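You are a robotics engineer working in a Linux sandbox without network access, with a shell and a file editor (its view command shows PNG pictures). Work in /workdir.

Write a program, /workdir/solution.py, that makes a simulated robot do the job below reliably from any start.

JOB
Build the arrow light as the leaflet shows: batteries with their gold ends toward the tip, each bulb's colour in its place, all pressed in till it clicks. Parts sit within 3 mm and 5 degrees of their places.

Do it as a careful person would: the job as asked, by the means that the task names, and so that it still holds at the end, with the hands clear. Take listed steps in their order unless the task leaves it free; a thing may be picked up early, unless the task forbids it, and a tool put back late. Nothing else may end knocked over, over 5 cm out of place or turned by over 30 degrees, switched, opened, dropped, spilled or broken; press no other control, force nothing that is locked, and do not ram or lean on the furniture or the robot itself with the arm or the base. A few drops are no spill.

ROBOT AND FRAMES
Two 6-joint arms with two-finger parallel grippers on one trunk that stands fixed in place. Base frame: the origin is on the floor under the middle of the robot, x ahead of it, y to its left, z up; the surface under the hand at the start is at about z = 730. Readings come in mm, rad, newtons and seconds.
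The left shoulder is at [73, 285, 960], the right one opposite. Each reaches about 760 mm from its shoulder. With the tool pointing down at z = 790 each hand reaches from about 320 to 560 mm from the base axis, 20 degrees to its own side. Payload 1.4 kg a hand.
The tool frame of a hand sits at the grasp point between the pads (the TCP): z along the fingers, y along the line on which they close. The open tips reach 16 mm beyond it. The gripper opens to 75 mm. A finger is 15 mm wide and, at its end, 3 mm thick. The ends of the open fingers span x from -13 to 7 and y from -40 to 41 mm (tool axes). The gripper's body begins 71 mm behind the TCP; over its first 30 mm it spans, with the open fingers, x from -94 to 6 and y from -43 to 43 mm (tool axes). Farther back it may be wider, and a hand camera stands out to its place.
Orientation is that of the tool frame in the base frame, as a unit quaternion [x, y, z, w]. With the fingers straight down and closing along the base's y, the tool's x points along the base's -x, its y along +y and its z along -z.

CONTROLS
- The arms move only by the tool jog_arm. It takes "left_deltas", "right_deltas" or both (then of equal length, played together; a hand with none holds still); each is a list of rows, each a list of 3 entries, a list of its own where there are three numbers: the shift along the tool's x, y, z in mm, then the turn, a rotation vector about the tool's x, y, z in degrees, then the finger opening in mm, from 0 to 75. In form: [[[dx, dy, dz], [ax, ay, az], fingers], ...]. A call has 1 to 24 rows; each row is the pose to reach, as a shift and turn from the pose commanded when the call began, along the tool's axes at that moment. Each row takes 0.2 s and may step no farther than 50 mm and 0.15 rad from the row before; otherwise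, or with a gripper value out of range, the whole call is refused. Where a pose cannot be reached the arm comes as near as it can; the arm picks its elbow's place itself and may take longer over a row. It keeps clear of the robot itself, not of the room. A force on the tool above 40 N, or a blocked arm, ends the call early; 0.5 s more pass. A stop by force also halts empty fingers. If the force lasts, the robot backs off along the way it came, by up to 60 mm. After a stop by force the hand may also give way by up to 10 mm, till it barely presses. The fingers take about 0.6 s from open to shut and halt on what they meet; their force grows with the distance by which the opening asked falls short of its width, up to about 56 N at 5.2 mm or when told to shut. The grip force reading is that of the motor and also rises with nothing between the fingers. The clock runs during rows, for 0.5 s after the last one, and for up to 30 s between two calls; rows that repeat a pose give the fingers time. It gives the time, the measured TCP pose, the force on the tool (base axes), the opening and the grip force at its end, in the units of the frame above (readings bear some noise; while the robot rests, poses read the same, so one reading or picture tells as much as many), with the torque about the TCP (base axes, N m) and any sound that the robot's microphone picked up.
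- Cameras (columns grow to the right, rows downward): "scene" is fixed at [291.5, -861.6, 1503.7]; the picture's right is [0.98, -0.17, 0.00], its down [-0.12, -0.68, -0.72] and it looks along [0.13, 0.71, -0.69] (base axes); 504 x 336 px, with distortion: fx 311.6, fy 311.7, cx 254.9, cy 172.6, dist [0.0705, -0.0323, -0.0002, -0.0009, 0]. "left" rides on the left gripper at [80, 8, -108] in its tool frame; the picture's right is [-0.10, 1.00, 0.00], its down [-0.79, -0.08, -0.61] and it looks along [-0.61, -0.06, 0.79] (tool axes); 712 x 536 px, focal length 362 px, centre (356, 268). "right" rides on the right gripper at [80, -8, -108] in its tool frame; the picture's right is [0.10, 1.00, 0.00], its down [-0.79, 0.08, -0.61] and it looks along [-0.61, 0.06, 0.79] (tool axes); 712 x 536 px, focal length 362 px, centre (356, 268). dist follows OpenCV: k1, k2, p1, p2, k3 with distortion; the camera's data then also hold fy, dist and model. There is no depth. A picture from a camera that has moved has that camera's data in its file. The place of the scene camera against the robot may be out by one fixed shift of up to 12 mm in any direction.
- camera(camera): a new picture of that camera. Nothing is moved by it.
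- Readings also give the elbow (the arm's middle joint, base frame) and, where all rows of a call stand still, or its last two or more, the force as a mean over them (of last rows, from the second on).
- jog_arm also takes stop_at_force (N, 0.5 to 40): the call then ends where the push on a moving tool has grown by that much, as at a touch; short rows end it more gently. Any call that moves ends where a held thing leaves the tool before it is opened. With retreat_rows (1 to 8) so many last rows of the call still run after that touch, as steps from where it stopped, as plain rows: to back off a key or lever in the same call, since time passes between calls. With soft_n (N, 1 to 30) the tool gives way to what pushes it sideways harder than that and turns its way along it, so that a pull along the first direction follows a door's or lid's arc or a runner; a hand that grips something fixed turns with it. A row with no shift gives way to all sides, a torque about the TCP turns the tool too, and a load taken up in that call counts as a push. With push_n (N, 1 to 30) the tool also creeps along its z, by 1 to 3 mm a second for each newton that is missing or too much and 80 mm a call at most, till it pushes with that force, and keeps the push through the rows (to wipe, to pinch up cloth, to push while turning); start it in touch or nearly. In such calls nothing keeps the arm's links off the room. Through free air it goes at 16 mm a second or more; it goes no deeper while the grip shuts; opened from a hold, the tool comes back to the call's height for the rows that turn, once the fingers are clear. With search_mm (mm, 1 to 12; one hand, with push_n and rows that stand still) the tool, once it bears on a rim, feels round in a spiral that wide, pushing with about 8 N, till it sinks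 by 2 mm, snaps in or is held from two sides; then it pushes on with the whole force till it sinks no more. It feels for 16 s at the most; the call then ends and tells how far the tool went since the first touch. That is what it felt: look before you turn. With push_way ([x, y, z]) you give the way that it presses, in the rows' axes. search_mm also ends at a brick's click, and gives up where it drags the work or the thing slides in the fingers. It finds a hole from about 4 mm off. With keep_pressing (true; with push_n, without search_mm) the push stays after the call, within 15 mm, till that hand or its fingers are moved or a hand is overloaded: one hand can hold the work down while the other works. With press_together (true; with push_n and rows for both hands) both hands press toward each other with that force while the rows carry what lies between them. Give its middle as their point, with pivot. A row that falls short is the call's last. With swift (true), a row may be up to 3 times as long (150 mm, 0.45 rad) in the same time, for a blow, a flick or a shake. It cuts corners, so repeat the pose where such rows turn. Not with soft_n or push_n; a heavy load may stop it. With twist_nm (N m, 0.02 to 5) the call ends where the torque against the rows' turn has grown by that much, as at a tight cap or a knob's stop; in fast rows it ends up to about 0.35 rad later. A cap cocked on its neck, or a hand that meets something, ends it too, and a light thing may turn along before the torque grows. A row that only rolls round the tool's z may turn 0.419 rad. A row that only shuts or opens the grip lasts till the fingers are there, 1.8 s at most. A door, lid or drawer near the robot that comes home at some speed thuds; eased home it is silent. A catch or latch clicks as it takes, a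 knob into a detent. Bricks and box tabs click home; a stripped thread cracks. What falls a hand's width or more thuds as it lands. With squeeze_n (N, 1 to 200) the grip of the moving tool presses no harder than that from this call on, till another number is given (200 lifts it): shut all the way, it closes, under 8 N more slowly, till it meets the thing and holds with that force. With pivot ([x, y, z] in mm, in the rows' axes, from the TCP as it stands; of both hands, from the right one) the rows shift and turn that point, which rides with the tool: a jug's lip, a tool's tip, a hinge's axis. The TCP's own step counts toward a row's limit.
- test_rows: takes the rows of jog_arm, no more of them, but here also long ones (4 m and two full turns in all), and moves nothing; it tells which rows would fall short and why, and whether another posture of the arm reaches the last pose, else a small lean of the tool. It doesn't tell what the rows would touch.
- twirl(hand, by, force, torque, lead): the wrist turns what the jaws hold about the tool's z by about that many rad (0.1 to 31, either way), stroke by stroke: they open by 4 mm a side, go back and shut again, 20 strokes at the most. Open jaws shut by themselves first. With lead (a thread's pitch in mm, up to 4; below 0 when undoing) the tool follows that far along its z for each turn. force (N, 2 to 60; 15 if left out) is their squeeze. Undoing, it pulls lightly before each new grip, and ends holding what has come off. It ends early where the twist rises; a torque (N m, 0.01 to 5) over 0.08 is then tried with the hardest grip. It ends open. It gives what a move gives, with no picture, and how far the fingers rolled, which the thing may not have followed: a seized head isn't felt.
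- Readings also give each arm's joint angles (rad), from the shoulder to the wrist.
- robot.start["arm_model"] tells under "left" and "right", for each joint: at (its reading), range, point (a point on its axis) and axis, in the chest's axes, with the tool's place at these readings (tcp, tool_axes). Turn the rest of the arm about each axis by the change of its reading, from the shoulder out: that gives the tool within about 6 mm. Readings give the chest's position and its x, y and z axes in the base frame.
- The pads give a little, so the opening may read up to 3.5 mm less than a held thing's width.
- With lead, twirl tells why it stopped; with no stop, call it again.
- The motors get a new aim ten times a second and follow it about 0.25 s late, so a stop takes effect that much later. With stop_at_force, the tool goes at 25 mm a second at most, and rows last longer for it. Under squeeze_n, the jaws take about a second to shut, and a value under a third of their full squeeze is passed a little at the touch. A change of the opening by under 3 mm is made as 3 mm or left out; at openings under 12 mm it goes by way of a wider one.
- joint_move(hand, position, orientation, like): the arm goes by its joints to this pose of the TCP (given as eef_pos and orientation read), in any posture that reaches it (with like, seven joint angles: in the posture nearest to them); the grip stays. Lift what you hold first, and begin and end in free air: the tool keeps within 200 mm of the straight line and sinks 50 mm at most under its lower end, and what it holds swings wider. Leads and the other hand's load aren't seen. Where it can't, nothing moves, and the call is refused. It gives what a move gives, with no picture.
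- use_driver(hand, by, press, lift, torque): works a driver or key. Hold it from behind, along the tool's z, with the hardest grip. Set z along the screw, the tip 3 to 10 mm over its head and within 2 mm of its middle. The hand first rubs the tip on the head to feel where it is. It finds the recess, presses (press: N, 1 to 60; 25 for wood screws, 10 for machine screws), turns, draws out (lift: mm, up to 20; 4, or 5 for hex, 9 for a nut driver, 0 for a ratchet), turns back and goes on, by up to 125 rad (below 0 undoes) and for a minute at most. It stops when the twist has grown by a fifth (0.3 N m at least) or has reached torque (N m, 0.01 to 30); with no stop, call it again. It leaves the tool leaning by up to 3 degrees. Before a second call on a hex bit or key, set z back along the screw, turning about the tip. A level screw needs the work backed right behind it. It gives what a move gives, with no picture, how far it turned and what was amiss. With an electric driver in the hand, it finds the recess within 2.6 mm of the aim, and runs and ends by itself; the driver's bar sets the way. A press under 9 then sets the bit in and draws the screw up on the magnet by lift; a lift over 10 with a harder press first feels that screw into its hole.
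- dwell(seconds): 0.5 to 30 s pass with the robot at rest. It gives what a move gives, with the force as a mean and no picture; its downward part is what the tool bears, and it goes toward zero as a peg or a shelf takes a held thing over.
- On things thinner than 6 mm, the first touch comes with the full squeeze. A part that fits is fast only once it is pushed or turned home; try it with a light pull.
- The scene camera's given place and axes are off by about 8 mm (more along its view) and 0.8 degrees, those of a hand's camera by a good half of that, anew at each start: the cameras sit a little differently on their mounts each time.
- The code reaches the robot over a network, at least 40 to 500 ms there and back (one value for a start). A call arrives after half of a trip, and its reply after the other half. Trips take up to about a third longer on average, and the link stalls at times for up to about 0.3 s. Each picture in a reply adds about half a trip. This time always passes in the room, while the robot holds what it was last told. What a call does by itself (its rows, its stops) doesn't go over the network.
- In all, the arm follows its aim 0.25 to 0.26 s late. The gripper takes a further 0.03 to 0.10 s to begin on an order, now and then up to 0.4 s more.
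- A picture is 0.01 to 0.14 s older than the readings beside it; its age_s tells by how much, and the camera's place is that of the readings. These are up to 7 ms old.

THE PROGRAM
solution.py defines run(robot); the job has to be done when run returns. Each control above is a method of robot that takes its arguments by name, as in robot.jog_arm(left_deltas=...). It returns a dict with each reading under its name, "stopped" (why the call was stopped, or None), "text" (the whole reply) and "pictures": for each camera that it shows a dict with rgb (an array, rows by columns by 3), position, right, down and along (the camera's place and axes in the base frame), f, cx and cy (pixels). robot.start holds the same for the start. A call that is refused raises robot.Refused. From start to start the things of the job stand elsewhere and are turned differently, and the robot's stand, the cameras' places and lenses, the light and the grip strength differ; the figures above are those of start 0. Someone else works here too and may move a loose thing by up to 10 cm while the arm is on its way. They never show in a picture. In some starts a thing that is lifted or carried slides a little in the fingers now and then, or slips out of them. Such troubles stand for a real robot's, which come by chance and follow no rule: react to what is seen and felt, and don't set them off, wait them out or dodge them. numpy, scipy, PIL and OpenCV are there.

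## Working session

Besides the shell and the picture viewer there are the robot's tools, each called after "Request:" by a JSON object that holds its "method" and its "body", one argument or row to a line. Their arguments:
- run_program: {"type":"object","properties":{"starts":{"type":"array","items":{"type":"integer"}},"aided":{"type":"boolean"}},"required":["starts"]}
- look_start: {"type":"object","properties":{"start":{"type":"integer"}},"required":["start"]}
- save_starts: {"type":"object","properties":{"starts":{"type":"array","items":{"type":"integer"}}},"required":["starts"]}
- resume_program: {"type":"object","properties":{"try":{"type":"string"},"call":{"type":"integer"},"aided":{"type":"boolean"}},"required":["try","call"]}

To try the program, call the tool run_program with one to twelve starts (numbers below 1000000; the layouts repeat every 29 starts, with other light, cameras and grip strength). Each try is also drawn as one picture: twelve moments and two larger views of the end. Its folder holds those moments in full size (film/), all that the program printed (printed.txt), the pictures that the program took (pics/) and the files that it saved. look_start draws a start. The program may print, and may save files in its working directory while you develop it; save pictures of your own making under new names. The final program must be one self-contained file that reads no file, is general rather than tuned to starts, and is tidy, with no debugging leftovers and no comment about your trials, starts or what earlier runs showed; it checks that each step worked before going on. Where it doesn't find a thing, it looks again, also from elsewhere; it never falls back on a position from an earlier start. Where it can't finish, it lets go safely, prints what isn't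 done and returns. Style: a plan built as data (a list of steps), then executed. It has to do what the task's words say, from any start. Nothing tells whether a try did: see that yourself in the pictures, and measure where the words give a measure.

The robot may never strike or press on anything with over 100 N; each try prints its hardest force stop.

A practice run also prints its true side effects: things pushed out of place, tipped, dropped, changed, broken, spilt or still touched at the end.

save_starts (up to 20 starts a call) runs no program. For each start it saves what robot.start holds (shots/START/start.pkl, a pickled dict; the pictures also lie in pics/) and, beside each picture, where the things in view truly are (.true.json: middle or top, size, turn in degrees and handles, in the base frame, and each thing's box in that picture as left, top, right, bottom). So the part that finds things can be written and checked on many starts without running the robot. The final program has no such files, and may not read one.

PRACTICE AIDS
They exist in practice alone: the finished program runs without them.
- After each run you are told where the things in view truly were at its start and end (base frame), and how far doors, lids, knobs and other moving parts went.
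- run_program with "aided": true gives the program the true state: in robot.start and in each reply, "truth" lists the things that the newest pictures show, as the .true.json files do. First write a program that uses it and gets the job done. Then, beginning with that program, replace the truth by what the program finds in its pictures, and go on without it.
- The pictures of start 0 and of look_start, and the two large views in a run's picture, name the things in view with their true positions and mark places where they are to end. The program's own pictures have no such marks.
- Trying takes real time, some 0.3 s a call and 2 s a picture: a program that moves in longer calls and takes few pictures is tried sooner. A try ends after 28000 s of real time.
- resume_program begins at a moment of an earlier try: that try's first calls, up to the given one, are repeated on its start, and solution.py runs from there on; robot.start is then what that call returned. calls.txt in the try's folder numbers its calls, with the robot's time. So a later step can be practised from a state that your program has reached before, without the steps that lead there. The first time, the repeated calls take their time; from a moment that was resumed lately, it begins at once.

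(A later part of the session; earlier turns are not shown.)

```bash
cd /workdir; cat src/arm.py src/see.py
```

```text
# ---------------------------------------------------------------- moving an arm

STIFFNESS = np.array([80., 80, 80, 10, 10, 10])
LAG = np.array([8., 20, 15, 22, 17, 14]) / 1000
HAND = np.array([(x, s * y, z) for s in (-1, 1) for x, y, z in
                 [(0, 24, 16), (-96, 50, -68), (10, 66, -66), (-96, 60, -190), (78, 32, -80), (114, 32, -108), (100, 32, -140)]])
CLEAR = TABLE + 90
STAND_FRONT, STAND_UNDER, STAND_TOP, LEAFLET = 182., 815., 925., 680.
REST = {'left': pose(down(40), [230, 470, 960]), 'right': pose(down(-40), [230, -470, 960])}


class Failed(Exception):
    """A move or a step did not work out."""


def camera_pose(picture):
    axes = np.array([picture['right'], picture['down'], picture['along']]).T
    return pose(Rot.from_matrix(axes).as_matrix(), picture['position'])


def in_room(T, floor=TABLE - 20):
    """Whether the hand is above floor, off the robot's stand and short of the leaflet."""
    x, y, z = np.moveaxis(apply(T, HAND), -1, 0)
    return ((z > floor) & ((x > STAND_FRONT) | (z > STAND_TOP)) & ((x < LEAFLET) | (y < -200))).all(-1)


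class Arm:
    """Drives one soft arm by joint angles, leading each joint by the lag that friction causes."""

    def __init__(self, robot, hand, calibration):
        self.robot, self.hand, self.cal = robot, hand, calibration
        self.opening, self.aim, self.sure, self.clicks = 75., None, False, 0
        self.bear()
        self.take(robot.start)
        self.bracket = inv(fk(hand, self.q)) @ camera_pose(robot.start['pictures'][hand])

    def bear(self, points=(), weight=0., centre=(0, 0, 0)):
        """Notes what the hand carries, in the tool's frame."""
        self.bulk, self.burden = np.vstack([HAND, *points]), (weight, centre)

    def take(self, reply):
        self.reply = reply
        self.clicks += 'snap' in str(reply.get('heard'))
        read = pose(Rot.from_quat(reply[self.hand + '_orientation']).as_matrix(), reply[self.hand + '_eef_pos'])
        self.q = ik(self.hand, read)
        self.width, self.force = reply[self.hand + '_gripper_width'], np.array(reply[self.hand + '_ft_force'])

    def picture(self):
        """Takes a picture; its camera's place is also the freshest reading of the joints."""
        picture = self.robot.camera(camera=self.hand)['pictures'][self.hand]
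        self.q = ik(self.hand, camera_pose(picture) @ inv(self.bracket))
        return picture, self.q, self.width

    def at(self, q):
        return self.cal.tool(self.hand, q)

    @property
    def pose(self):
        return self.at(self.q)

    def joints(self, T):
        """The joint readings that put the tool at T."""
        return ik(self.hand, inv(self.cal.shift(self.hand)) @ T) - self.cal.offset(self.hand)

    def margin(self, T):
        """How far the joints are from their limits, and the elbow from straight, with the tool at T."""
        q = self.joints(T)
        return np.minimum(np.minimum(q - LIM[:, 0], LIM[:, 1] - q).min(-1), q[..., 2] - .45)

    def sync(self, q=None):
        """Tells the arm an absolute aim, from which later rows count."""
        q = np.clip(self.q if q is None else q, LIM[:, 0] + .06, LIM[:, 1] - .06)
        T = fk(self.hand, q)
        try:
            self.take(self.robot.joint_move(hand=self.hand, position=T[:3, 3].tolist(), like=np.insert(q, 2, 0).tolist(),
                                            orientation=Rot.from_matrix(T[:3, :3]).as_quat().tolist()))
        except self.robot.Refused:
            self.aim = self.q if self.aim is None else self.aim
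            return False
        self.aim, self.sure = (self.q, False) if self.reply['stopped'] else (q, True)
        return self.sure

    def jog(self, steps, **options):
        """Sends rows of turns and shifts; gives why the arm did not get to their end, or None."""
        rows = [[s[3:].tolist(), np.degrees(s[:3]).tolist(), float(self.opening)] for s in steps]
        try:
            self.take(self.robot.jog_arm(**{self.hand + '_deltas': rows}, **options))
        except self.robot.Refused as refusal:
            return str(refusal)
        return self.reply['stopped'] or ('out of reach' if 'out of reach' in self.reply['text'] else None)

    def play(self, aims):
        """Goes through the joint aims; gives why the arm did not get to their end, or None."""
        path, last = [], self.aim
        for q in aims:
            q = np.clip(q, LIM[:, 0] + .055, LIM[:, 1] - .055)
            step = gap(fk(self.hand, last), fk(self.hand, q))
            n = int(max(np.linalg.norm(step[:3]) / .135, np.linalg.norm(step[3:]) / 44)) + 1
            path += [last + (q - last) * (i + 1) / n for i in range(n)]
            last = q
        while path:
            part, path = path[:24], path[24:]
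            trouble = self.jog([gap(fk(self.hand, self.aim), fk(self.hand, q)) for q in part])
            if trouble:
                self.aim, self.sure = self.q, False
                return trouble
            self.aim = part[-1]
        return None

    def follow(self, path, hold=1):
        """Follows joint angles, each joint led in the way that it moves."""
        aims, last, way = [], self.q, np.zeros(6)
        for q in path:
            way = np.where(np.abs(q - last) > 4e-4, np.sign(q - last), way)
            aims.append(q + LAG * way + self.sag(q))
            last = q
        return self.play(aims + aims[-1:] * hold)

    def line(self, start, end, step):
        """Joint angles along the straight way between two poses of the tool."""
        d = gap(start, end)
        n = int(max(np.linalg.norm(d[3:]), np.linalg.norm(d[:3]) * 220) / step) + 1
        way = np.array([nudge(start, d * (i + 1) / n) for i in range(n)])
        if self.margin(way).min() < -.1:
            raise Failed('out of reach')
        return list(self.joints(way))

    def move(self, T, step=20.):
        """Goes straight to T, step mm a row."""
        trouble = self.follow(self.line(self.pose, T, step), 2)
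        if trouble:
            raise Failed(trouble)

    def above(self, q):
        """q, or the joint angles nearby at which the hand and its load clear all things."""
        T = self.at(q)
        x, _, z = apply(T, self.bulk).T
        lack = (np.interp(x, [STAND_FRONT - 22, STAND_FRONT], [STAND_TOP, CLEAR]) - z).max()
        if lack <= 0:
            return q
        inward = unit([60 - T[0, 3], 300 * SIDE[self.hand] - T[1, 3], 0])
        choices = pose(T[:3, :3], T[:3, 3] + lack * UP + np.outer([0, 10, 20, 40, 60], inward))
        return self.joints(choices[np.minimum(self.margin(choices), .03).argmax()])

    def travel(self, T):
        """Goes up, across and down to T."""
        if self.margin(T) < .02:
            raise Failed('out of reach')
        if not self.sure:
            if self.aim is not None:
                self.play([self.above(self.q)])
            self.sync()
        goal = self.joints(T)
        a, b = self.above(self.q), self.above(goal)
        n = int(max(np.abs(b - a) / [.085, .1, .1, .12, .12, .12])) + 1
        rise = [] if a is self.q else self.line(self.pose, self.at(a), 25)
        fall = [] if b is goal else self.line(self.at(b), T, 20)
        trouble = self.follow(rise + [self.above(a + (b - a) * (i + 1) / n) for i in range(n)] + fall)
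        if trouble == 'out of reach' and self.sync(b):
            trouble = self.follow(self.line(self.pose, T, 20))
        if trouble:
            raise Failed(trouble)
        self.sync(self.aim)

    def grip(self, opening):
        self.opening = opening
        self.play([self.aim] * 4)

    def load(self, force, point, q):
        """The lead of the joints that pushes down with force at a point of the tool."""
        T, J = fk(self.hand, q + self.cal.offset(self.hand), True)
        return J.T @ np.r_[-UP, np.cross(T[:3, :3] @ point, -UP)] * force / 1000 / STIFFNESS

    def sag(self, q):
        """The lead that bears what the hand carries."""
        return -self.load(*self.burden, q)

    def press(self, T, point, force):
        """Presses down with a point of the tool, on the vertical through the pose T."""
        T = raised(T, self.pose[2, 3] - T[2, 3])
        q, lower = self.joints(T), self.joints(raised(T, -2))
        return self.play([q + self.load(force, point, q) + self.sag(q) + .8 * LAG * np.sign(lower - q)] * 3)

    def push(self, force, **search):
        """Lets the robot's own force control push down, and feel round for a hole if so told."""
        way = fk(self.hand, self.q + self.cal.offset(self.hand))[:3, :3].T @ -UP
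        self.jog(np.zeros((3, 6)), push_n=force, push_way=way.tolist(), **search)
        self.aim, self.sure = self.q, False

    def ease(self):
        """Stops pressing."""
        if self.sure:
            self.play([self.q + self.sag(self.q)] * 2)
        else:
            self.sync(self.q + self.sag(self.q))

    def viewpoint(self, target, distance, spin=None, unlike=None):
        """A tool pose from which the camera sees target ahead of the fingers.

        spin is the wanted turn of the hand, unlike a direction of view from which to keep away."""
        target = np.asarray(target, float)
        lean, roll, twist, far = combinations((-10, 0, 10, 20, 30, 40, 50), (-15, 0, 15), range(-90, 91, 30), (1, 1.25, 1.6))
        R = rz(heading(target[:2] - [60, 300 * SIDE[self.hand]])) @ ry(-lean) @ rx(roll) @ down(twist)
        sight = ry(-19)[:, 2]
        T = pinned(R, self.cal.mount(self.hand)[:3, 3] + np.outer(far * distance, sight), target)
        cost = 3 * np.arccos(-(R @ sight)[:, 2]) ** 2 + 4 * (far - 1) + .25 * np.abs(self.joints(T) - self.q).max(1)
        cost += 0 if spin is None else np.abs(twist - spin) / 30
        cost += 0 if unlike is None else 8 * np.maximum(0, .5 - np.arccos(np.minimum(1, R @ sight @ unlike)))
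        cost[(self.margin(T) < .16) | ~in_room(T) | (apply(T, self.bulk)[..., 2].min(1) < CLEAR - 5)] = np.inf
        if np.isinf(cost.min()):
            raise Failed('no place to look from')
        return T[cost.argmin()]
# ---------------------------------------------------------------- finding the large things

LARGE = {  # shape, height of its underside, outline, height and colours of that outline
    'case': (case_shape(), TABLE, ARROW, CASE_RIM, ('dim', 'dark')),
    'face': (SHAPES['face'], TABLE + 21, ARROW, FACE_RIM, ('teal',)),
    'board': (board_shape(), TABLE, oblong((0, 0), 145, 110), BOARD_TOP, ('wood',))}
CLOSED = closed_shape()
GRID = np.stack(np.meshgrid(np.arange(110, 860, 5.), np.arange(-860, 860, 5.), indexing='ij'), -1)


def table_colour(pictures):
    """The commonest plain, light colour in the upper part of the pictures."""
    px = np.vstack([p['rgb'][:300:6, ::6].reshape(-1, 3) for p in pictures]).astype(float) + 1
    px = px[(px[:, 2] > .97 * px[:, 0]) & (px[:, 2] < 1.35 * px[:, 0]) & (px[:, 2] < 1.3 * px[:, 1])]
    return np.median(px[px[:, 1] > .6 * np.percentile(px[:, 1], 80)], axis=0)


def from_above(view, image, z):
    """The image laid on the level z over GRID; zero where it shows nothing."""
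    X = apply(inv(view.camera), np.dstack([GRID, np.full(GRID.shape[:2], z)]))
    px = np.where((X[..., 2:] > 60) & (X[..., 2:] < 750), view.pixels(X), -9).astype(np.float32)
    return cv2.remap((image * view.mask).astype(np.float32), px[..., 0], px[..., 1], cv2.INTER_LINEAR)


def outline_matches(view, outline, z, colour):
    """The turns and places at which the outline best covers that colour."""
    same, other = from_above(view, view.colour(colour), z), from_above(view, ~view.colour(colour), z)
    if same.sum() < 300:
        return []
    i, j = np.nonzero(cv2.blur(same, (15, 15)) > min(.3, cv2.blur(same, (15, 15)).max() / 2))
    crop = np.s_[max(i.min() - 20, 0):i.max() + 20, max(j.min() - 20, 0):j.max() + 20]
    found = []
    for yaw in range(0, 360, 6):
        inside = np.zeros((81, 81), np.float32)
        corners = outline @ rz(yaw)[:2, :2].T / 5 + 40
        cv2.fillPoly(inside, [np.round(corners[:, ::-1] * 16).astype(np.int32)], 1, shift=4)
        around = cv2.dilate(inside, np.ones((9, 9), np.uint8)) - inside
        score = sum(cv2.filter2D(image[crop], -1, kernel / inside.sum(), borderType=cv2.BORDER_CONSTANT)
                    for image, kernel in ((same, inside - 1.5 * around), (other, -.4 * inside)))
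        found.append((score.max(), yaw, GRID[crop][np.unravel_index(score.argmax(), score.shape)]))
    best = []
    for score, yaw, at in sorted(found, key=lambda f: -f[0]):
        if score > .2 and all(abs((yaw - b[0] + 180) % 360 - 180) > 25 for b in best):
            best.append((yaw, at))
    return best[:3]


def coarse(view, colour):
    """The view with nothing but that colour's patches, their holes filled."""
    patches = cv2.morphologyEx(view.colour(colour).astype(np.uint8), cv2.MORPH_CLOSE, np.ones((5, 5), np.uint8))
    cv2.drawContours(patches, cv2.findContours(patches, cv2.RETR_EXTERNAL, cv2.CHAIN_APPROX_SIMPLE)[0], -1, 1, -1)
    plain = copy.copy(view)
    plain.im = cv2.GaussianBlur(np.dstack([patches * np.float32(170)] * 3), (0, 0), 1.5)
    plain.mask = cv2.erode(view.mask.astype(np.uint8), np.ones((13, 13), np.uint8)) > 0
    return plain


def settle(view, shape, T, doubt, enough=.85):
    """Fits a large thing near T, also from shifted guesses if it does not fit well at once."""
    best = fit([(view, view.camera)], shape, T, doubt, (8, 6, 5, 4, 3, 3, 2, 2))
    for shift in 3.5 * np.vstack([np.eye(3), -np.eye(3)]):
        if best[1] > enough or best[1] < .25:
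            break
        again = fit([(view, view.camera)], shape, nudge(best[0], np.r_[0, 0, 0, shift]), doubt, (5, 5, 4, 3, 3, 2, 2))
        best = max(best, again, key=lambda f: f[1])
    return best


def outline_fits(view, large, z, doubt):
    """Fits of a large thing at about the height z, wherever its outline matches; doubt gives the doubt about a guess."""
    shape, _, outline, height, colours = large
    for colour in colours:
        for yaw, at in outline_matches(view, outline, z + .7 * height, colour):
            T = pose(rz(yaw), [*at, z])
            for seen, model, reaches in ((coarse(view, colour), Slab(outline, height), (30, 30, 20, 20, 12, 8, 5, 5)),
                                         (view, shape, (14, 14, 10, 10))):
                yield settle(view, shape, fit([(seen, view.camera)], model, T, doubt(T), reaches)[0], doubt(T))


class Sight:
    """Keeps the calibration and the places of the large things up to date from the hands' pictures."""

    def __init__(self):
        self.cal, self.white, self.large, self.closed = Calibration(), {}, dict(LARGE), False

    def close(self, closed):
        """Notes whether the case has the face on."""
        self.closed, self.large['case'] = closed, (CLOSED, TABLE, ARROW, CASE_RIM + FACE_RIM, ('teal',)) if closed else LARGE['case']

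    def learn_fingers(self, hand, shots):
        """Finds the camera's place on the hand from where it sees the fingertips."""
        pictures = [shot[0] for shot in shots]
        self.white[hand] = table_colour(pictures)
        view = View(dict(pictures[0], rgb=np.percentile([p['rgb'] for p in pictures], 80, axis=0)), self.white[hand])
        fingers = finger_shape(np.median([shot[2] for shot in shots]))
        fits = [fit([(view, np.eye(4))], fingers, inv(nudge(MOUNT[hand], np.r_[0, 0, 0, x, y, 0])), spread(.2, 6),
                    (10, 10, 7, 5, 3, 3, 2, 2)) for x, y in itertools.product((-5, 0, 5), repeat=2)]
        T, share, _, told = max(fits, key=lambda f: f[2])
        if share > .7:
            self.cal.learn(lambda x: inv(self.cal.mount(hand, x)), hand, None, T, told)
        return share > .7

    def view(self, hand, shot):
        picture, q, width = shot
        self.cal.travel(hand, q)
        view = View(picture, self.white[hand])
        view.hand, view.q, view.found = hand, q, set()
        view.mask = finger_mask(view, self.cal.mount(hand), width, 4)
        self.aim(view)
        return view

    def aim(self, view):
        view.camera = self.cal.camera(view.hand, view.q)
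        view.tool = view.camera @ inv(self.cal.mount(view.hand))

    def accept(self, view, name, found, least=70):
        T, share, hits, told = found
        if share < .68 or hits < least:
            return False
        model, seen = self.cal.sighting(view.hand, view.q, name), inv(view.camera) @ T
        if name not in self.cal.height or not self.cal.learn(model, view.hand, name, seen, told, 30):
            if hits < 130:
                return False
            before = copy.deepcopy(self.cal.__dict__)
            self.cal.place(name, pose(T[:3, :3], [*T[:2, 3], self.large[name][1]]))
            if not self.cal.learn(model, view.hand, name, seen, told, 30):
                self.cal.__dict__ = before
                return False
        view.found.add(name)
        self.aim(view)
        return True

    def track(self, view, name, glimpse=False):
        """Follows a large thing from where it was; where it is not, searches the view for it.

        With glimpse, a small part of it is enough and there is no search."""
        shape, z, least = *self.large[name][:2], 35 if glimpse else 70
        if name in self.cal.height:
            T = self.cal.thing(name)
            if len(shape.samples(view, inv(view.camera) @ T)[0]) < 1.3 * least:
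                return False
            if self.accept(view, name, settle(view, shape, T, self.cal.doubt(view.hand, view.q, T, 2, 4)), least):
                return True
        fits = outline_fits(view, self.large[name], z, lambda T: self.cal.doubt(view.hand, view.q, T, 10, 30))
        return not glimpse and any(self.accept(view, name, found) for found in fits)

    def survey(self, hand, shots, names):
        """Learns from a round of pictures; gives them as views."""
        self.learn_fingers(hand, shots)
        views = [self.view(hand, shot) for shot in shots]
        for _ in range(2):
            for view in views:
                self.cal.travel(hand, view.q)
                self.aim(view)
                for name in names:
                    self.track(view, name)
        return views
```

```bash
cd /workdir; cat src/parts.py src/plan.py
```

```text
# ---------------------------------------------------------------- finding the loose parts

LEVELS = TABLE + np.array([0, BOARD_TOP, CASE_RIM + FACE_PLATE])


class Part:
    """A loose part. Bulbs, batteries and the knob have z along their axis, toward the globe's top,
    the gold end and the lid; a bulb's origin is the middle of its globe.

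    flat tells that it rests squarely on what is under it, snags how often it gave trouble."""

    def __init__(self, kind, T, score=0., snags=0):
        self.kind, self.T, self.score, self.snags, self.flat = kind, T, score, snags, False

    @property
    def place(self):
        return self.T[:3, 3]

    def overlaps(self, other):
        reach = {'face': 400, 'plaque': 60, 'battery': 13}.get(self.kind, 20) if self.kind == other.kind else 12
        return np.linalg.norm(self.place - other.place) < reach


def filled(mask, size):
    mask = cv2.morphologyEx(mask.astype(np.uint8), cv2.MORPH_CLOSE, cv2.getStructuringElement(cv2.MORPH_ELLIPSE, (size, size)))
    return cv2.drawContours(mask, cv2.findContours(mask, cv2.RETR_EXTERNAL, cv2.CHAIN_APPROX_SIMPLE)[0], -1, 1, -1)


def hulls_of(mask):
    return [cv2.convexHull(c) for c in cv2.findContours(filled(mask, 3), cv2.RETR_EXTERNAL, cv2.CHAIN_APPROX_SIMPLE)[0]]


def on_table(X):
    return 150 < X[0] < (780 if X[1] < -200 else 690) and abs(X[1]) < 730 and TABLE - 6 < X[2] < TABLE + 90


def spots(view, mask, radius, level):
    """The middles, at that level, of the patches that are about twice radius thick."""
    depth, found = cv2.distanceTransform(np.pad(mask, 1), cv2.DIST_L2, 5)[1:-1, 1:-1], []
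    rows, cols = np.nonzero((depth >= cv2.dilate(depth, np.ones((7, 7), np.uint8))) & (depth > 2.5))
    for i in np.argsort(-depth[rows, cols])[:150]:
        X = view.on_level([cols[i], rows[i]], level)
        away = apply(inv(view.camera), X)[2]
        size = depth[rows[i], cols[i]] * away / view.f / radius
        if on_table(X) and away < 560 and .55 < size < 1.7 and all(np.linalg.norm(X - Y) > 1.4 * radius for Y in found):
            found.append(X)
    return found


def share_of(view, mask, where):
    where = where & view.mask
    return mask[where].mean() if where.any() else 0.


def outward_shape(kind, T):
    """What shows of a part at T; a standing bulb's stem is inside something."""
    return GLOBES[kind] if kind in GLOBES and T[2, 2] > .95 else SHAPES[kind]


def judge(view, kind, T):
    """How much speaks for that part at T, and the share of its edges that the picture shows."""
    shape = outward_shape(kind, T)
    seen = evidence([(view, view.camera)], shape, T)[0]
    if len(seen) < 14:
        return -99., 0.
    score, share = (seen - .4).sum(), seen.mean()
    if kind in ROUND:
        patch = shape.patch(view, inv(view.camera) @ T)
        if kind == 'battery':
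            wanted = [(patch == 1, view.colour('gold') | view.colour('yellow'), .15), (patch == 2, view.colour('navy'), .4)]
        else:
            wanted = [(patch == 1, view.colour('dim' if kind == 'knob' else kind), .35)]
        for where, mask, least in wanted:
            if (where & view.mask).sum() > 25 and share_of(view, mask, where) < least:
                return -99., 0.
        if kind in COLOUR_CHANNEL:
            stem = (patch == 2) & view.mask
            score -= .25 * np.sqrt(stem.sum()) * share_of(view, view.colour('wood') | view.colour(kind), stem)
    return score, share


def best_guess(view, kind, guesses, doubt, keep=4):
    """The best of the guessed poses after fitting, as a Part, or None."""
    sights, best = [(view, view.camera)], None
    if len(guesses) > keep:
        guesses = sorted(guesses, key=lambda T: -(evidence(sights, outward_shape(kind, T), T, 4)[0] - .4).sum())[:keep]
    for T in guesses:
        T = fit(sights, outward_shape(kind, T), T, doubt(T), (7, 5, 4, 3, 2, 2))[0]
        score, share = judge(view, kind, T)
        if share > (.72 if kind == 'knob' else .45) and on_table(T[:3, 3]) and (best is None or score > best.score):
            best = Part(kind, T, score)
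    return best


def best_of(parts):
    return max(filter(None, parts), key=lambda part: part.score, default=None)


def lying_doubt(swing, tilt, shift, rise):
    return lambda T: outer_spread(T, [tilt, tilt, swing], [shift, shift, rise])


def rested(view, part, ground):
    """The part fitted again as resting squarely on what is under it, where that fits as well."""
    kind, axis = part.kind, part.T[:3, 2 if part.kind in ROUND else 0]
    if kind == 'face' or (kind in GLOBES and axis[2] > .95) or (kind == 'knob' and axis[2] < .8):
        return part
    best = None
    for level in LEVELS:
        T = pose(rz(heading(axis)) @ LYING[kind][:3, :3], view.on_level(view.sees(part.place), level + LYING[kind][2, 3]))
        under = ground.heights(apply(T, FEET[kind]))
        square = (np.abs(under[[0, 2]] - level) < 1).all()
        if abs(T[2, 3] - part.place[2]) < 12 and (square or (kind in GLOBES and abs(under[0, 0] - level) < 1)):
            again = best_guess(view, kind, [T if square else pose(part.T[:3, :3], T[:3, 3])], lying_doubt(8, .7 if square else 6, 5, 1.2))
            if again and again.score > .85 * part.score - 2:
                again.flat = square
                best = best_of([best, again])
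    return best or part


def find_bulbs(view, kind, wanted, ground):
    ball = Body([(lathe([(13.3 * np.sin(a), 13.3 * np.cos(a)) for a in np.linspace(.1, 3.04, 12)], 24), COLOUR_CHANNEL[kind], 1)])
    patches = cv2.drawContours(np.zeros(view.mask.shape, np.uint8), hulls_of(view.colour(kind)), -1, 1, -1)
    for X in filter(wanted, spots(view, patches, 13, TABLE + 22)):
        X = fit([(view, view.camera)], ball, pose(p=X), spread(.1, [12, 12, 9]), (12, 12, 8, 6, 4, 4))[0][:3, 3]
        levels = [view.on_level(view.sees(X), level + 13) for level in LEVELS]
        at = [Y for Y in levels if ground.heights(Y)[2] > Y[2] - 14][-1]
        found = [best_guess(view, kind, [pose(rz(a) @ ry(t), at) for a in range(0, 360, 12) for t in (75, 94)], lying_doubt(15, 6, 6, 2), 6)]
        for top in (HOLDER_TOP, SOCKET_TOP):
            at = view.on_level(view.sees(X), TABLE + top + 18)
            if ground.heights(at)[0] > TABLE + top - 2 and (standing := best_guess(view, kind, [pose(p=at)], lying_doubt(1, 1, 5, 1.5))):
                standing.flat = True
                standing.score *= 1.25
                found.append(standing)
        yield best_of(found)


def find_batteries(view, wanted):
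    navy, done = filled(view.colour('navy'), 5), set()
    labels = cv2.connectedComponents(navy)[1]
    for X in filter(wanted, spots(view, navy, 7, TABLE + 13)):
        rows, cols = np.nonzero(labels == labels[tuple(np.round(view.sees(X)).astype(int)[::-1])])
        near = view.on_level(np.c_[cols, rows], TABLE + 13)
        middle = near[np.linalg.norm(near - X, axis=1) < 40].mean(0)
        if tuple(middle.round()) not in done:
            done.add(tuple(middle.round()))
            anchors = [view.on_level(view.sees(middle), TABLE + z) for z in (8, 17, 28)] + [X]
            guesses = [nudge(pose(rz(a) @ ry(t), at), [0, 0, 0, 0, 0, 7.5]) for at in anchors for a in range(0, 360, 12) for t in (75, 90, 105)]
            yield best_guess(view, 'battery', guesses, lying_doubt(12, 6, 8, 4), 8)


def find_plaque(view, wanted, bulbs):
    text = view.without([(SHAPES['red'].blocks, part.T) for part in bulbs if part.kind == 'red']).colour('pink')
    rows, cols = np.nonzero(text & (cv2.blur(view.colour('white') * np.float32(1), (15, 15)) > .08))
    points = view.on_level(np.c_[cols, rows], TABLE + 20)[:, :2]
    points = points[(points[:, 0] > 150) & (points[:, 0] < 830) & (np.abs(points[:, 1]) < 760)]
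    cells = np.zeros((180, 400), np.uint8)
    index = tuple(((points - [130, -800]) // 4).astype(int).T)
    cells[index] = 1
    count, labels = cv2.connectedComponents(cv2.dilate(cells, np.ones((3, 3), np.uint8)))
    for k in range(1, count):
        letters = points[labels[index] == k]
        if len(letters) < 40 or not wanted(np.r_[letters.mean(0), TABLE]):
            continue
        way = np.linalg.eigh(np.cov(letters.T))[1][:, 1]
        along = (letters - letters.mean(0)) @ way
        length = np.ptp(along)
        if 28 < length < 100:
            middle = view.sees([*(letters.mean(0) + way * (along.max() + along.min()) / 2), TABLE + 20])
            slides = [0] if length > 62 else np.arange(-1, 1.01, .25) * (72 - length) / 2
            guesses = [nudge(pose(rz(heading(way) + a) @ rx(t), view.on_level(middle, TABLE + z)), [0, 0, 0, s, 0, -7])
                       for a in (0, 180) for t in (-18, 0, 18) for z in (14, 19, 24, 32, 56) for s in slides]
            yield best_guess(view, 'plaque', guesses, lying_doubt(5, 8, 6, 4), 8)


def find_knob(view, wanted):
    for hull in hulls_of(view.colour('dark')) + hulls_of(view.colour('dim')):
        middle, sides, _ = cv2.minAreaRect(hull)
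        X = view.on_level(middle, TABLE + 17)
        narrow, wide = np.sort(sides) * apply(inv(view.camera), X)[2] / view.f
        if 14 < narrow and wide < 42 and on_table(X) and view.distance(X) < 560 and wanted(X):
            levels = [view.on_level(middle, level + 10) for level in LEVELS]
            yield best_of(best_guess(view, 'knob', [pose(R, at) for R in turns for at in levels], lying_doubt(15, 2, 6, 2))
                          for turns in ([np.eye(3)], rz(np.arange(0, 360, 20)) @ ry(90)))


def find_face(view):
    for z in (TABLE + 21, TABLE + 3, TABLE + 40):
        for T, share, hits, _ in outline_fits(view, LARGE['face'], z, lying_doubt(10, 4, 30, 10)):
            if share > .7 and hits > 120:
                return Part('face', T, hits * share)
    return None


def find_parts(view, kinds, ground, wanted=lambda X: True):
    """The parts of these kinds that the view shows at the wanted places, the plainest first."""
    parts = [part for kind in COLOUR_CHANNEL if kind in kinds for part in find_bulbs(view, kind, wanted, ground) if part]
    parts += find_plaque(view, wanted, list(parts)) if 'plaque' in kinds else []
    parts += find_batteries(view, wanted) if 'battery' in kinds else []
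    parts += find_knob(view, wanted) if 'knob' in kinds else []
    parts += [find_face(view)] if 'face' in kinds else []
    return distinct(rested(view, part, ground) for part in distinct(part for part in parts if part and part.score > 3))


def distinct(parts):
    kept = []
    for part in sorted(parts, key=lambda p: -p.score):
        if not any(part.overlaps(other) for other in kept):
            kept.append(part)
    return kept


def refit(view, part, ground):
    """Corrects the part's pose from a closer view; tells whether the view shows it."""
    if part.kind == 'face':
        T, share, hits, _ = settle(view, SHAPES['face'], part.T, lying_doubt(3, 1, 5, 3)(part.T))
        best = Part('face', T, hits * share) if share > .68 and hits > 70 else None
    else:
        guesses = [pose(part.T[:3, :3], part.place + [x, y, 0]) for x, y in itertools.product((0, -4, 4), repeat=2)]
        best = best_guess(view, part.kind, guesses, lying_doubt(6, .7, 4, 1.5) if part.flat else lying_doubt(6, 4, 4, 3), 9)
    if best is None:
        best = best_of(find_parts(view, [part.kind], ground, lambda X: np.linalg.norm(X - part.place) < 60))
        part.flat = bool(best and best.flat)
    if best:
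        part.T = best.T
    return best is not None


def is_at(view, kind, T):
    """Whether the view shows a part of that kind at T."""
    best = best_guess(view, kind, [T], lying_doubt(2, 1, 2, 1.5))
    return bool(best) and np.linalg.norm(best.place - T[:3, 3]) < 4


def in_hand(view, kind, G):
    """The pose in the tool of a part that was held as G, from a view in the tool's frame."""
    def attempt(guess, turns, shift):
        T, share, hits, _ = fit([(view, view.camera)], SHAPES[kind], guess, outer_spread(guess, turns, [shift, .7, shift]),
                                (10, 8, 6, 5, 4, 3, 2, 2))
        return share * (hits > 20), T

    swing = 8 if kind in GLOBES or kind == 'knob' else 2
    best = attempt(G, [swing, 3, swing], 1.5)
    for tilt, x, z in itertools.product((0, -14, 14), (0, -5, 5), (0, 5)):
        if best[0] > .7:
            break
        share, T = attempt(pose(ry(tilt) @ G[:3, :3], G[:3, 3] + [x, 0, z]), [swing, 7, swing], 3)
        best = (share, T) if share > best[0] + .1 else best
    return best[1] if best[0] > .45 else G
# ---------------------------------------------------------------- planning grasps and places

def box_faces(low, high, step):
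    axes = [np.linspace(a, b, int((b - a) / step) + 2) for a, b in zip(low, high)]
    P = np.stack(np.meshgrid(*axes), -1).reshape(-1, 3)
    return P[((P == low) | (P == high)).any(1)]


def finger_points():
    """Points on one finger, whose inner face is at y = 0."""
    back, thick = np.array(FINGER_BACK + [(-45, -62)])[:0:-1], np.array(FINGER_THICK + [(30, -62)])[::-1]
    return np.array([(x, y, z) for z in (15.5, 13, 10, 6, 2, -3, -8, -14, -20, -28, -36, -44, -52, -60)
                     for x in np.linspace(np.interp(z, back[:, 1], back[:, 0]), 6.3, 5)
                     for y in (0, np.interp(z, thick[:, 1], thick[:, 0]))])


FINGER = finger_points()
PALM = np.vstack([box_faces((-97, -52, -130), (10, 52, -68), 14), box_faces((-20, -68, -100), (10, 68, -62), 14),
                  box_faces((70, -32, -125), (104, 32, -86), 14), HAND[HAND[:, 2] < 0]])


def hand_points(opening):
    finger = FINGER + [0, opening / 2, 0]
    return np.vstack([finger, finger * [1, -1, 1], PALM])


class Ground:
    """The heights of things that lie on the table, given as (blocks, pose)."""

    CELL, CORNER, MARGINS = 1.5, np.array([60., -900.]), (0, 1.5, 3, 4.5, 6, 9, 15)

    def __init__(self, things):
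        heights = np.full((600, 1200), TABLE, np.float32)
        blocks = [apply(T, block) for blocks, T in things for block in blocks]
        for X in sorted(blocks, key=lambda X: X[:, 2].max()):
            cells = np.round((X[:, :2] - self.CORNER)[:, ::-1] / self.CELL * 8).astype(np.int32)
            cv2.fillConvexPoly(heights, cv2.convexHull(cells), float(X[:, 2].max()), shift=3)
        sizes = [2 * round(margin / self.CELL) + 1 for margin in self.MARGINS]
        self.layers = np.array([cv2.dilate(heights, cv2.getStructuringElement(cv2.MORPH_ELLIPSE, (n, n))) for n in sizes])

    def heights(self, X):
        """For each margin, the greatest height within it of each point."""
        i = np.clip(np.round((np.asarray(X)[..., :2] - self.CORNER) / self.CELL).astype(int), 0, [599, 1199])
        return self.layers[:, i[..., 0], i[..., 1]]

    def room(self, X):
        """How far the points may stray sideways and still be above everything; -1 if they are not."""
        free = (X[:, 2] > self.heights(X) + 1).all(1).sum()
        return self.MARGINS[free - 1] if free else -1


Hold = namedtuple('Hold', 'point closing width opening depths skews rolls cost', defaults=((0,), (0,), 0))
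Hold.__doc__ = """A way to hold a thing. point and closing are in its own frame; a thing that is round about its z
and held across has no closing. depths tell where on the fingers the point may lie."""
Grasp = namedtuple('Grasp', 'hold tool cost')
BULB_HOLDS = [Hold((0, 0, 0), None, 25.7, 38, (6, 8, 10), (0, -15, 15, -30, 30), (0, -10, 10, -20, 20)),
              Hold((0, 0, -9), UP, 47, 62, (8, 10, 12), cost=6)]
HOLDS = {
    'case': [Hold((-14.5, v, 30), None, 19, 28, (2, 5)) for v in (33, -33)],
    'face': [Hold((u, v, 13), (0, 1, 0), 3, 16, (10,), cost=abs(u + 10) / 15) for u in (-10, 5, -30, -55) for v in (53.5, -53.5)],
    'battery': [Hold((0, 0, 0), None, 14, 27, (9.5, 11, 12.5), (0, -10, 10), (0, -8, 8)),
                Hold((0, 0, 0), UP, 50, 64, (8, 10, 12), cost=4)],
    'plaque': [Hold((u, 0, 0), (0, 1, 0), 28, 42, (10, 12, 14), (0, -8, 8), (0, -8, 8), abs(u) / 12) for u in (0, -18, 18, -36, 36)],
    'knob': [Hold((0, 0, 0), None, 21, 34, (9, 11, 7))],
    **{kind: BULB_HOLDS for kind in COLOUR_CHANNEL}}
PAD_MIDDLE = -2.
LEANS = (-42, -38, -34, -28, -20, -10, -5, 0, 5, 10, 20, 28, 36, 44, 50)


def grasps(kind, P):
    """For each hold on a thing at P: the hold, the tool's poses and their costs."""
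    for hold in HOLDS[kind]:
        standing = hold.closing is None and P[2, 2] > .8
        if hold.closing is UP and abs(P[2, 2]) > .5:
            continue
        y = np.array([0., 1, 0]) if standing else unit(np.cross(UP, P[:3, 2])) if hold.closing is None else P[:3, :3] @ hold.closing
        x = unit(np.cross(y, UP))
        flip, skew, lean, roll, depth = combinations(range(0, 360, 15 if standing else 180), (0,) if standing else hold.skews,
                                                     LEANS, (0,) if standing else hold.rolls, hold.depths)
        R = np.c_[x, y, np.cross(x, y)] @ down(flip + skew, lean, roll)
        tools = pinned(R, np.outer(depth, UP) + [PAD_MIDDLE, 0, 0], apply(P, hold.point))
        yield hold, tools, hold.cost + (skew / 15) ** 2 + (roll / 9) ** 2 + (lean / 32) ** 2 + np.abs(depth - hold.depths[0]) / 2


def pinched(hold, G):
    """The thing's pose in the tool, G, once the pads have centred it and turned it flat to themselves."""
    y, axis = np.array([0., 1, 0]), G[:3, 2]
    closing = unit(y - axis * axis[1]) if hold.closing is None else G[:3, :3] @ hold.closing
    R = G[:3, :3] if hold is BULB_HOLDS[0] else onto(closing * np.sign(closing[1]), y) @ G[:3, :3]
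    return pinned(R, hold.point, apply(G, hold.point) * [1, 0, 1])


def strain(arm, tools, rise=30):
    """A cost for the joints' nearness to their limits at and above the poses; infinite out of reach."""
    margin = np.minimum(arm.margin(tools), arm.margin(raised(tools, rise)))
    return np.where((margin > .09) & in_room(tools), 3 * np.clip(1 - margin / .4, 0, 1) ** 2, np.inf)


def feasible(arm, ground, tools, cost, opening, rise=30, least=1.5):
    """The poses that the arm reaches with room for its hand, as (cost, pose), about the cheapest first."""
    cost, points = cost + strain(arm, tools, rise), hand_points(opening)
    for i in np.argsort(cost)[:np.isfinite(cost).sum()]:
        room = ground.room(apply(tools[i], points))
        if room >= least:
            yield cost[i] + 6 / max(room, 1), tools[i]


def cheapest(options, among=25):
    """The cheapest of the first few options, which begin with their cost; None if there are none."""
    return min(itertools.islice(options, among), key=lambda option: option[0], default=None)


def placings(kind, P, G):
    """The tool's poses, with their costs, that put a thing held as G at P or as good as."""
    spins = np.arange(0, 360, 6) if kind in ROUND else np.zeros(1)
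    tools = P @ pose(rz(spins)) @ inv(G)
    return tools, 12 * tools[:, 2, 1] ** 2 + 4 * (1 + tools[:, 2, 2])


def suits(kind, G):
    """Whether a part that is held as G can go into its place."""
    x, y, z = -G[..., 0, 2], -G[..., 1, 2], -G[..., 2, 2]
    if kind == 'battery':
        return (np.abs(y) < .1) & (np.abs(z) < .22)
    slant = np.degrees(np.arctan2(x, z))
    if kind in COLOUR_CHANNEL:
        return (np.abs(y) < .2) & (slant > 22) & (slant < 48)
    return (np.abs(y) < .2) & (np.abs(slant) < (50 if kind == 'knob' else 30))


def followed(grasp, before, part):
    """The grasp's tool pose, shifted and swung as the part has been since it was at before."""
    axis = 2 if part.kind in ROUND else 0
    swing = heading(part.T[:2, axis]) - heading(before[:2, axis]) if abs(before[2, axis]) < .8 else 0
    point = apply(inv(grasp.tool) @ before, grasp.hold.point)
    return pinned(rz(swing) @ grasp.tool[:3, :3], point, apply(part.T, grasp.hold.point))


def carry_ways(P, Q, height):
    """Both ways round for a large flat thing from P to Q at that height; it turns where nothing is near."""
    first, last = heading(P[:2, 0]), heading(Q[:2, 0])
    short = (last - first + 180) % 360 - 180
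    for swing in (short, short - 360 * np.sign(short)):
        a, b = ([np.clip(T[0, 3], 345, 520) if abs(swing) > 8 else T[0, 3], T[1, 3]] for T in (P, Q))
        keys = np.array([[*P[:2, 3], 0], [*a, 0], [*b, swing], [*Q[:2, 3], swing]])
        run = np.r_[0, np.cumsum(np.linalg.norm(np.diff(keys, axis=0) * [1, 1, 4], axis=1) + 1e-6)]
        x, y, yaw = (np.interp(np.linspace(0, run[-1], int(run[-1] / 22) + 2), run, key) for key in keys.T)
        yield pose(rz(first + yaw), np.c_[x, y, np.full(len(x), height)])


def reaches_along(arm, tools):
    """Whether the arm can follow the poses without a jump."""
    return arm.margin(tools).min() > .07 and np.abs(np.diff(arm.joints(tools), axis=0)).max() < .6
```

```bash
cd /workdir; sed -n 1,330p src/job.py
```

```text
# ---------------------------------------------------------------- the plan

Step = namedtuple('Step', 'name kind seat')
Step.__doc__ = """One thing to do. seat is the part's pose in the case once it is pressed in."""


def bulb(colour, where, u, v):
    return Step(f'{colour} bulb {where}', colour, pose(p=(u, v, 59.5)))


PLAN = [
    Step('case', 'case', None),
    Step('battery at the tail', 'battery', pose(ry(90), (*CRADLES[0], 21))),
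    Step('battery in the middle', 'battery', pose(ry(90), (*CRADLES[1], 21))),
    Step('face', 'face', pose(p=(0, 0, CASE_RIM))),
    Step('knob', 'knob', pose(p=(*SHAFT, 48))),
    Step('plaque', 'plaque', pose(p=(-64.5, 0, 45))),
    bulb('red', 'at the tail', -114.5, -33),
    bulb('red', 'at the neck', -14.5, 33),
    bulb('red', 'on the wing', 49.5, -52),
    bulb('yellow', 'right of the plaque', -64.5, -33),
    bulb('yellow', 'left of the plaque', -64.5, 33),
    bulb('yellow', 'at the tip', 105.5, 0),
    bulb('blue', 'at the tail', -114.5, 33),
    bulb('blue', 'at the neck', -14.5, -33),
    bulb('blue', 'on the wing', 49.5, 52)]

Fitting = namedtuple('Fitting', 'hands hover entry rest top straddle')
Fitting.__doc__ = """How a kind of part goes in. hover, entry and rest are heights over its seat: for a last look, where it meets
its place, and where it lies till pressed. The fingers press on it top above its middle, straddle apart."""
FITTINGS = {
    'battery': Fitting(('right', 'left'), 50, 14, 6, 5.7, 8),
    'face': Fitting(('left',), 40, 8, 0, None, None),
    'knob': Fitting(('left', 'right'), 38, 11, 1, 10, 8),
    'plaque': Fitting(('right', 'left'), 35, 8, 1, 7, 12),
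    **{kind: Fitting(('right', 'left'), 37, 15, 1, 13.3, 12) for kind in COLOUR_CHANNEL}}
WEIGHTS = {'case': 6.8, 'face': 2.6}
USUAL_GRIPS = {'battery': pose(ry(-90), (PAD_MIDDLE, 0, 10)), 'knob': pose(ry(180), (PAD_MIDDLE, 0, 9)),
               'plaque': pose(ry(180), (PAD_MIDDLE, 0, 10)), **{kind: pose(ry(217), (PAD_MIDDLE, 0, 7)) for kind in COLOUR_CHANNEL}}
SURROUNDINGS = np.vstack([ring(r, 0, 12) for r in (4, 25, 48, 85)])
SURROUNDINGS_WEIGHT = np.repeat([9, 9, 3, .3], 12)
FINGERTIPS, FLEX = np.array([1., 0, 15.5]), .27
ROUNDS = {  # where each hand looks first: place, distance and turn of the hand
    'left': [(400, 430, 400, -30), (520, 330, 330, 60), (560, 120, 400, -60), (450, 0, 380, 0)],
    'right': [(380, -480, 400, 30), (500, -300, 330, 90), (640, -250, 400, 0), (480, -280, 330, -90), (540, -60, 400, 60), (380, -100, 400, 0)]}
Held = namedtuple('Held', 'part hold G')


def pressings(step, C):
    """The tool's poses, with their costs, from which the fingertips press the step's part into the case at C."""
    fitting = FITTINGS[step.kind]
    yaw, lean = combinations(range(0, 360, 180 if step.kind == 'battery' else 15), (0, -10, 10, 20))
    top = (C @ step.seat)[:3, 3] + (fitting.rest + fitting.top) * UP
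    return pinned(C[:3, :3] @ down(yaw, lean), FINGERTIPS, top), (lean / 10) ** 2


def arrow(C, steps):
    """The case at C with the steps' parts in it, as (blocks, pose)."""
    closed = any(step.kind == 'face' for step in steps)
    return [((CLOSED if closed else LARGE['case'][0]).blocks, C)] + [
        (SHAPES[step.kind].blocks, C @ step.seat) for step in steps if step.kind in LYING]


def working_poses():
    """For all putting in and pressing: the hand, the tool's poses in the case's frame, and their costs."""
    home, found = pose(p=(400, 0, TABLE)), []
    for i, step in enumerate(PLAN):
        if step.kind in LYING:
            ground, fitting = Ground(arrow(home, PLAN[:i])), FITTINGS[step.kind]
            G, flips = USUAL_GRIPS[step.kind], (0, 180) if step.kind in ('battery', 'plaque') else (0,)
            inserts = [placings(step.kind, raised(home @ step.seat, fitting.rest), pose(rz(flip) @ G[:3, :3], G[:3, 3])) for flip in flips]
            for (tools, cost), opening in ((map(np.concatenate, zip(*inserts)), HOLDS[step.kind][0].width + 7),
                                           (pressings(step, home), fitting.straddle)):
                room = np.array([ground.room(X) for X in apply(tools, hand_points(opening))])
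                cost = np.where(room < 0, np.inf, cost + 6 / np.maximum(room, 1))
                good = np.flatnonzero(cost < cost.min() + 3)
                good = good[::len(good) // 30 + 1]
                found.append((fitting.hands[0], inv(home) @ tools[good], cost[good] - cost.min()))
    return found


# ---------------------------------------------------------------- doing the job

class Job:
    """Knows where everything is, and works through the steps."""

    def __init__(self, robot):
        self.sight = Sight()
        self.cal = self.sight.cal
        self.arms = {hand: Arm(robot, hand, self.cal) for hand in SIDE}
        self.arm, self.held, self.face_board = self.arms['right'], None, None
        self.loose, self.placed, self.clicked = [], [], []
        self.working_poses = working_poses()

    # ------------------------------------------------------------ knowing where things are

    @property
    def case(self):
        return self.cal.thing('case')

    def furniture(self, case=True):
        things = arrow(self.case, self.placed) if case and 'case' in self.cal.height else []
        things += [(LARGE['board'][0].blocks, self.cal.thing('board'))] if 'board' in self.cal.height else []
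        return things + ([] if self.face_board is None else [(FACE_BOARD, self.face_board)])

    def ground(self, without=None, case=True):
        return Ground(self.furniture(case) + [(SHAPES[part.kind].blocks, part.T) for part in self.loose if part is not without])

    def use(self, hand):
        """Gives that arm, with the other one out of the way."""
        if self.arm.hand != hand:
            self.arm.travel(REST[self.arm.hand])
            self.arm = self.arms[hand]
            self.arm.sure = False
        return self.arm

    def look(self):
        """Takes a picture, and follows the case and the bulb board in it."""
        view = self.sight.view(self.arm.hand, self.arm.picture())
        rest, behind_face = view.without(self.fitted()), self.held is not None and self.held.part.kind == 'face'
        if behind_face:
            rest.mask &= cv2.dilate(view.colour('teal').astype(np.uint8), np.ones((5, 5), np.uint8)) == 0
        elif self.held:
            rest = rest.without([(self.blocks(self.held.part.kind), view.tool @ self.held.G)])
        for name in ('case', 'board'):
            self.sight.track(rest, name, glimpse=behind_face)
        self.sight.aim(view)
        return view

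    def fitted(self):
        return arrow(self.case, self.placed)[1:] if self.placed else []

    @staticmethod
    def blocks(kind):
        return (LARGE['case'][0] if kind == 'case' else SHAPES[kind]).blocks

    def look_at(self, target, distance, **how):
        self.arm.travel(self.arm.viewpoint(target, distance, **how))
        return self.look()

    def sweep(self, hands):
        """Views of the table from all the places that the hands can look from."""
        for (distance, spin), hand in itertools.product(((330, 0), (260, 60), (280, -60)), hands):
            for x, y in [(330, 60), (520, 60), (660, 200), (500, 260), (330, 260), (230, 350), (380, 480), (560, 480)]:
                try:
                    self.use(hand)
                    yield self.look_at((x, y * SIDE[hand], TABLE), distance, spin=spin * SIDE[hand])
                except Failed:
                    continue

    def note_parts(self, view, around=None):
        """Brings the list of loose parts up to date from the view; gives those that it shows."""
        kinds = {step.kind for step in PLAN[1:] if step not in self.placed}
        found = find_parts(view.without(self.fitted()), kinds, Ground(self.furniture()),
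                           lambda X: around is None or np.linalg.norm((X - around)[:2]) < 110)
        close = [part for part in found if view.distance(part.place) < 340 and view.free(view.sees(part.place + ring(20, 0, 6))).all()]
        self.loose = distinct(found + [old for old in self.loose if not any(old.overlaps(new) for new in close)])
        return [part for part in found if part in self.loose]

    def survey(self):
        """Looks over the table with both hands, which also calibrates them."""
        views = []
        for hand, names in (('left', ('face', 'case')), ('right', ('board', 'case'))):
            arm, shots = self.use(hand), []
            for x, y, distance, spin in ROUNDS[hand]:
                arm.travel(arm.viewpoint((x, y, TABLE), distance, spin))
                shots.append(arm.picture())
            views += self.sight.survey(hand, shots, names)
        if 'face' in self.cal.height:
            self.face_board = raised(self.cal.thing('face'), TABLE - self.cal.height['face'])
        for view in views:
            self.note_parts(view)

    def find_case(self):
        """Looks at the case, wherever it is now."""
        if 'case' in self.cal.height:
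            for distance, spin in ((290, None), (380, 45), (380, -45)):
                if 'case' in self.look_at(self.case[:3, 3] + 30 * UP, distance, spin=spin).found:
                    return
        if not any('case' in view.found for view in self.sweep([self.arm.hand] if self.held else ['right', 'left'])):
            raise Failed('the case is not to be seen')

    def find(self, kind):
        """A loose part of that kind, just seen from close by."""
        hands = FITTINGS[kind].hands
        views = self.sweep(hands)
        while True:
            known = [part for part in self.loose if part.kind == kind]
            if known:
                part = min(known, key=lambda p: (p.snags, -p.score))
                self.use(hands[-1] if part.place[1] * SIDE[hands[0]] < -170 else hands[0])
                if part := self.inspect(part):
                    return part
            elif view := next(views, None):
                self.note_parts(view)
            else:
                raise Failed(f'no {kind} is to be seen')

    def inspect(self, part):
        """The part as seen from close by, or None if it is not there."""
        self.loose.remove(part)
        unlike = None
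        for distance in (320, 380) if part.kind == 'face' else (215, 260):
            view = self.look_at(part.place, distance, unlike=unlike)
            same = [new for new in self.note_parts(view, part.place) if new.kind == part.kind]
            if same:
                new = min(same, key=lambda p: np.linalg.norm(p.place - part.place))
                new.snags = part.snags
                return new
            unlike = unit(part.place - view.camera[:3, 3])
        return None

    # ------------------------------------------------------------ taking, carrying and letting go

    def close_on(self, part, grasp):
        """Goes down on the part from above, grips it and checks the grip."""
        arm, hold = self.arm, grasp.hold
        arm.move(raised(grasp.tool, 24), 8)
        arm.move(grasp.tool, 5)
        if arm.pose[2, 3] - grasp.tool[2, 3] > 6:
            raise Failed(f'the fingers did not get down round the {part.kind}')
        arm.grip(0)
        self.held = Held(part, hold, pinched(hold, inv(arm.pose) @ part.T))
        self.check_grip()
        G = self.held.G
        arm.bear([apply(G, block) for block in self.blocks(part.kind)], WEIGHTS.get(part.kind, 0), apply(G, (-12, 0, 0)))
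        self.loose = [other for other in self.loose if other is not part]
        arm.move(raised(grasp.tool, 45), 6)

    def gripping(self):
        width = self.held.hold.width
        return max(width - 5, 1.2) < self.arm.width < width + 4

    def check_grip(self):
        if not self.gripping():
            raise Failed(f'the {self.held.part.kind} is not in the fingers')

    def feel(self, view):
        """Measures in the view how the part sits in the fingers."""
        self.check_grip()
        part, hold, G = self.held
        view = view.from_tool(self.cal.mount(view.hand), self.arm.width)
        self.held = Held(part, hold, in_hand(view, part.kind, G))

    def let_go(self):
        arm = self.arm
        arm.grip(min(max(arm.width + 8, 12), 75))
        arm.bear()
        self.held = None
        arm.move(raised(arm.pose, 38), 7)

    def carry_height(self, kind):
        return TABLE + (68 if kind == 'case' else 72)

    def way_for(self, arm, kind, P, Q, G):
        """The tool's poses on a way along which the arm can carry a large thing from P to Q, or None."""
        for way in carry_ways(P, Q, self.carry_height(kind)):
            if reaches_along(arm, np.concatenate([way, [Q]]) @ inv(G)):
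                return way @ inv(G)
        return None

    def bring(self, tool):
        """Takes what the hand holds to that pose of the tool."""
        arm, (part, _, G) = self.arm, self.held
        if part.kind in WEIGHTS and np.linalg.norm((arm.pose @ G - tool @ G)[:2, 3]) > 15:
            way = self.way_for(arm, part.kind, arm.pose @ G, tool @ G, G)
            if way is None:
                raise Failed(f'no way to carry the {part.kind}')
            arm.move(way[0], 8)
            if trouble := arm.follow(list(arm.joints(way))):
                raise Failed(trouble)
            arm.move(tool, 8)
            arm.sync(arm.aim)
        elif np.linalg.norm(gap(arm.pose, tool) * [50, 50, 50, 1, 1, .5]) < 25 and arm.sure:
            arm.move(tool, 8)
        else:
            arm.travel(tool)
        self.check_grip()

    def put_down(self, tool):
        """Lowers what the hand holds onto the table, and lets go."""
        self.arm.move(raised(tool, 9), 7)
        self.arm.move(tool, 3)
        self.let_go()

    def recover(self):
        """After a failure: lets go safely of what is held, and takes the hand up."""
        arm = self.arm
        try:
            if not arm.sure:
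                arm.ease()
            if self.held and self.gripping():
                arm.move(raised(arm.pose, 25), 6)
                self.set_aside()
            elif self.held:
                self.drop_it()
            elif arm.pose[2, 3] < CLEAR:
                arm.move(raised(arm.pose, 35), 7)
        except Failed:
            if self.held:
                self.drop_it()

    def drop_it(self):
        """Opens the hand, low over the table if something is in it, and notes where the part should be."""
        arm, (part, _, G) = self.arm, self.held
        place = arm.pose @ G
        try:
            if arm.width > 1.2 and place[2, 3] > TABLE + 35:
                arm.push(3)
                arm.ease()
            self.let_go()
        except Failed:
            self.held = None
        if part.kind != 'case' and part not in self.loose:
            self.loose.append(Part(part.kind, raised(place, TABLE + 15 - place[2, 3]), 1000, part.snags))

    # ------------------------------------------------------------ the case

    def awkwardness(self, C):
        """How hard the arms would find the work with the case at each of the poses C."""
        total = np.zeros(len(C))
        for hand, tools, cost in self.working_poses:
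            still = np.isfinite(total)
            total[still] += (strain(self.arms[hand], C[still, None] @ tools, 40) + cost).min(1)
        return total

    def face_grasp(self, face, C):
        """The best grasp with which the left hand can put the face on the case at C, or None."""
        arm, ground, seat = self.arms['left'], Ground([(SHAPES['face'].blocks, face.T)]), C @ PLAN[3].seat
        options = [cheapest(((cost, Grasp(hold, tool, cost)) for cost, tool in
```

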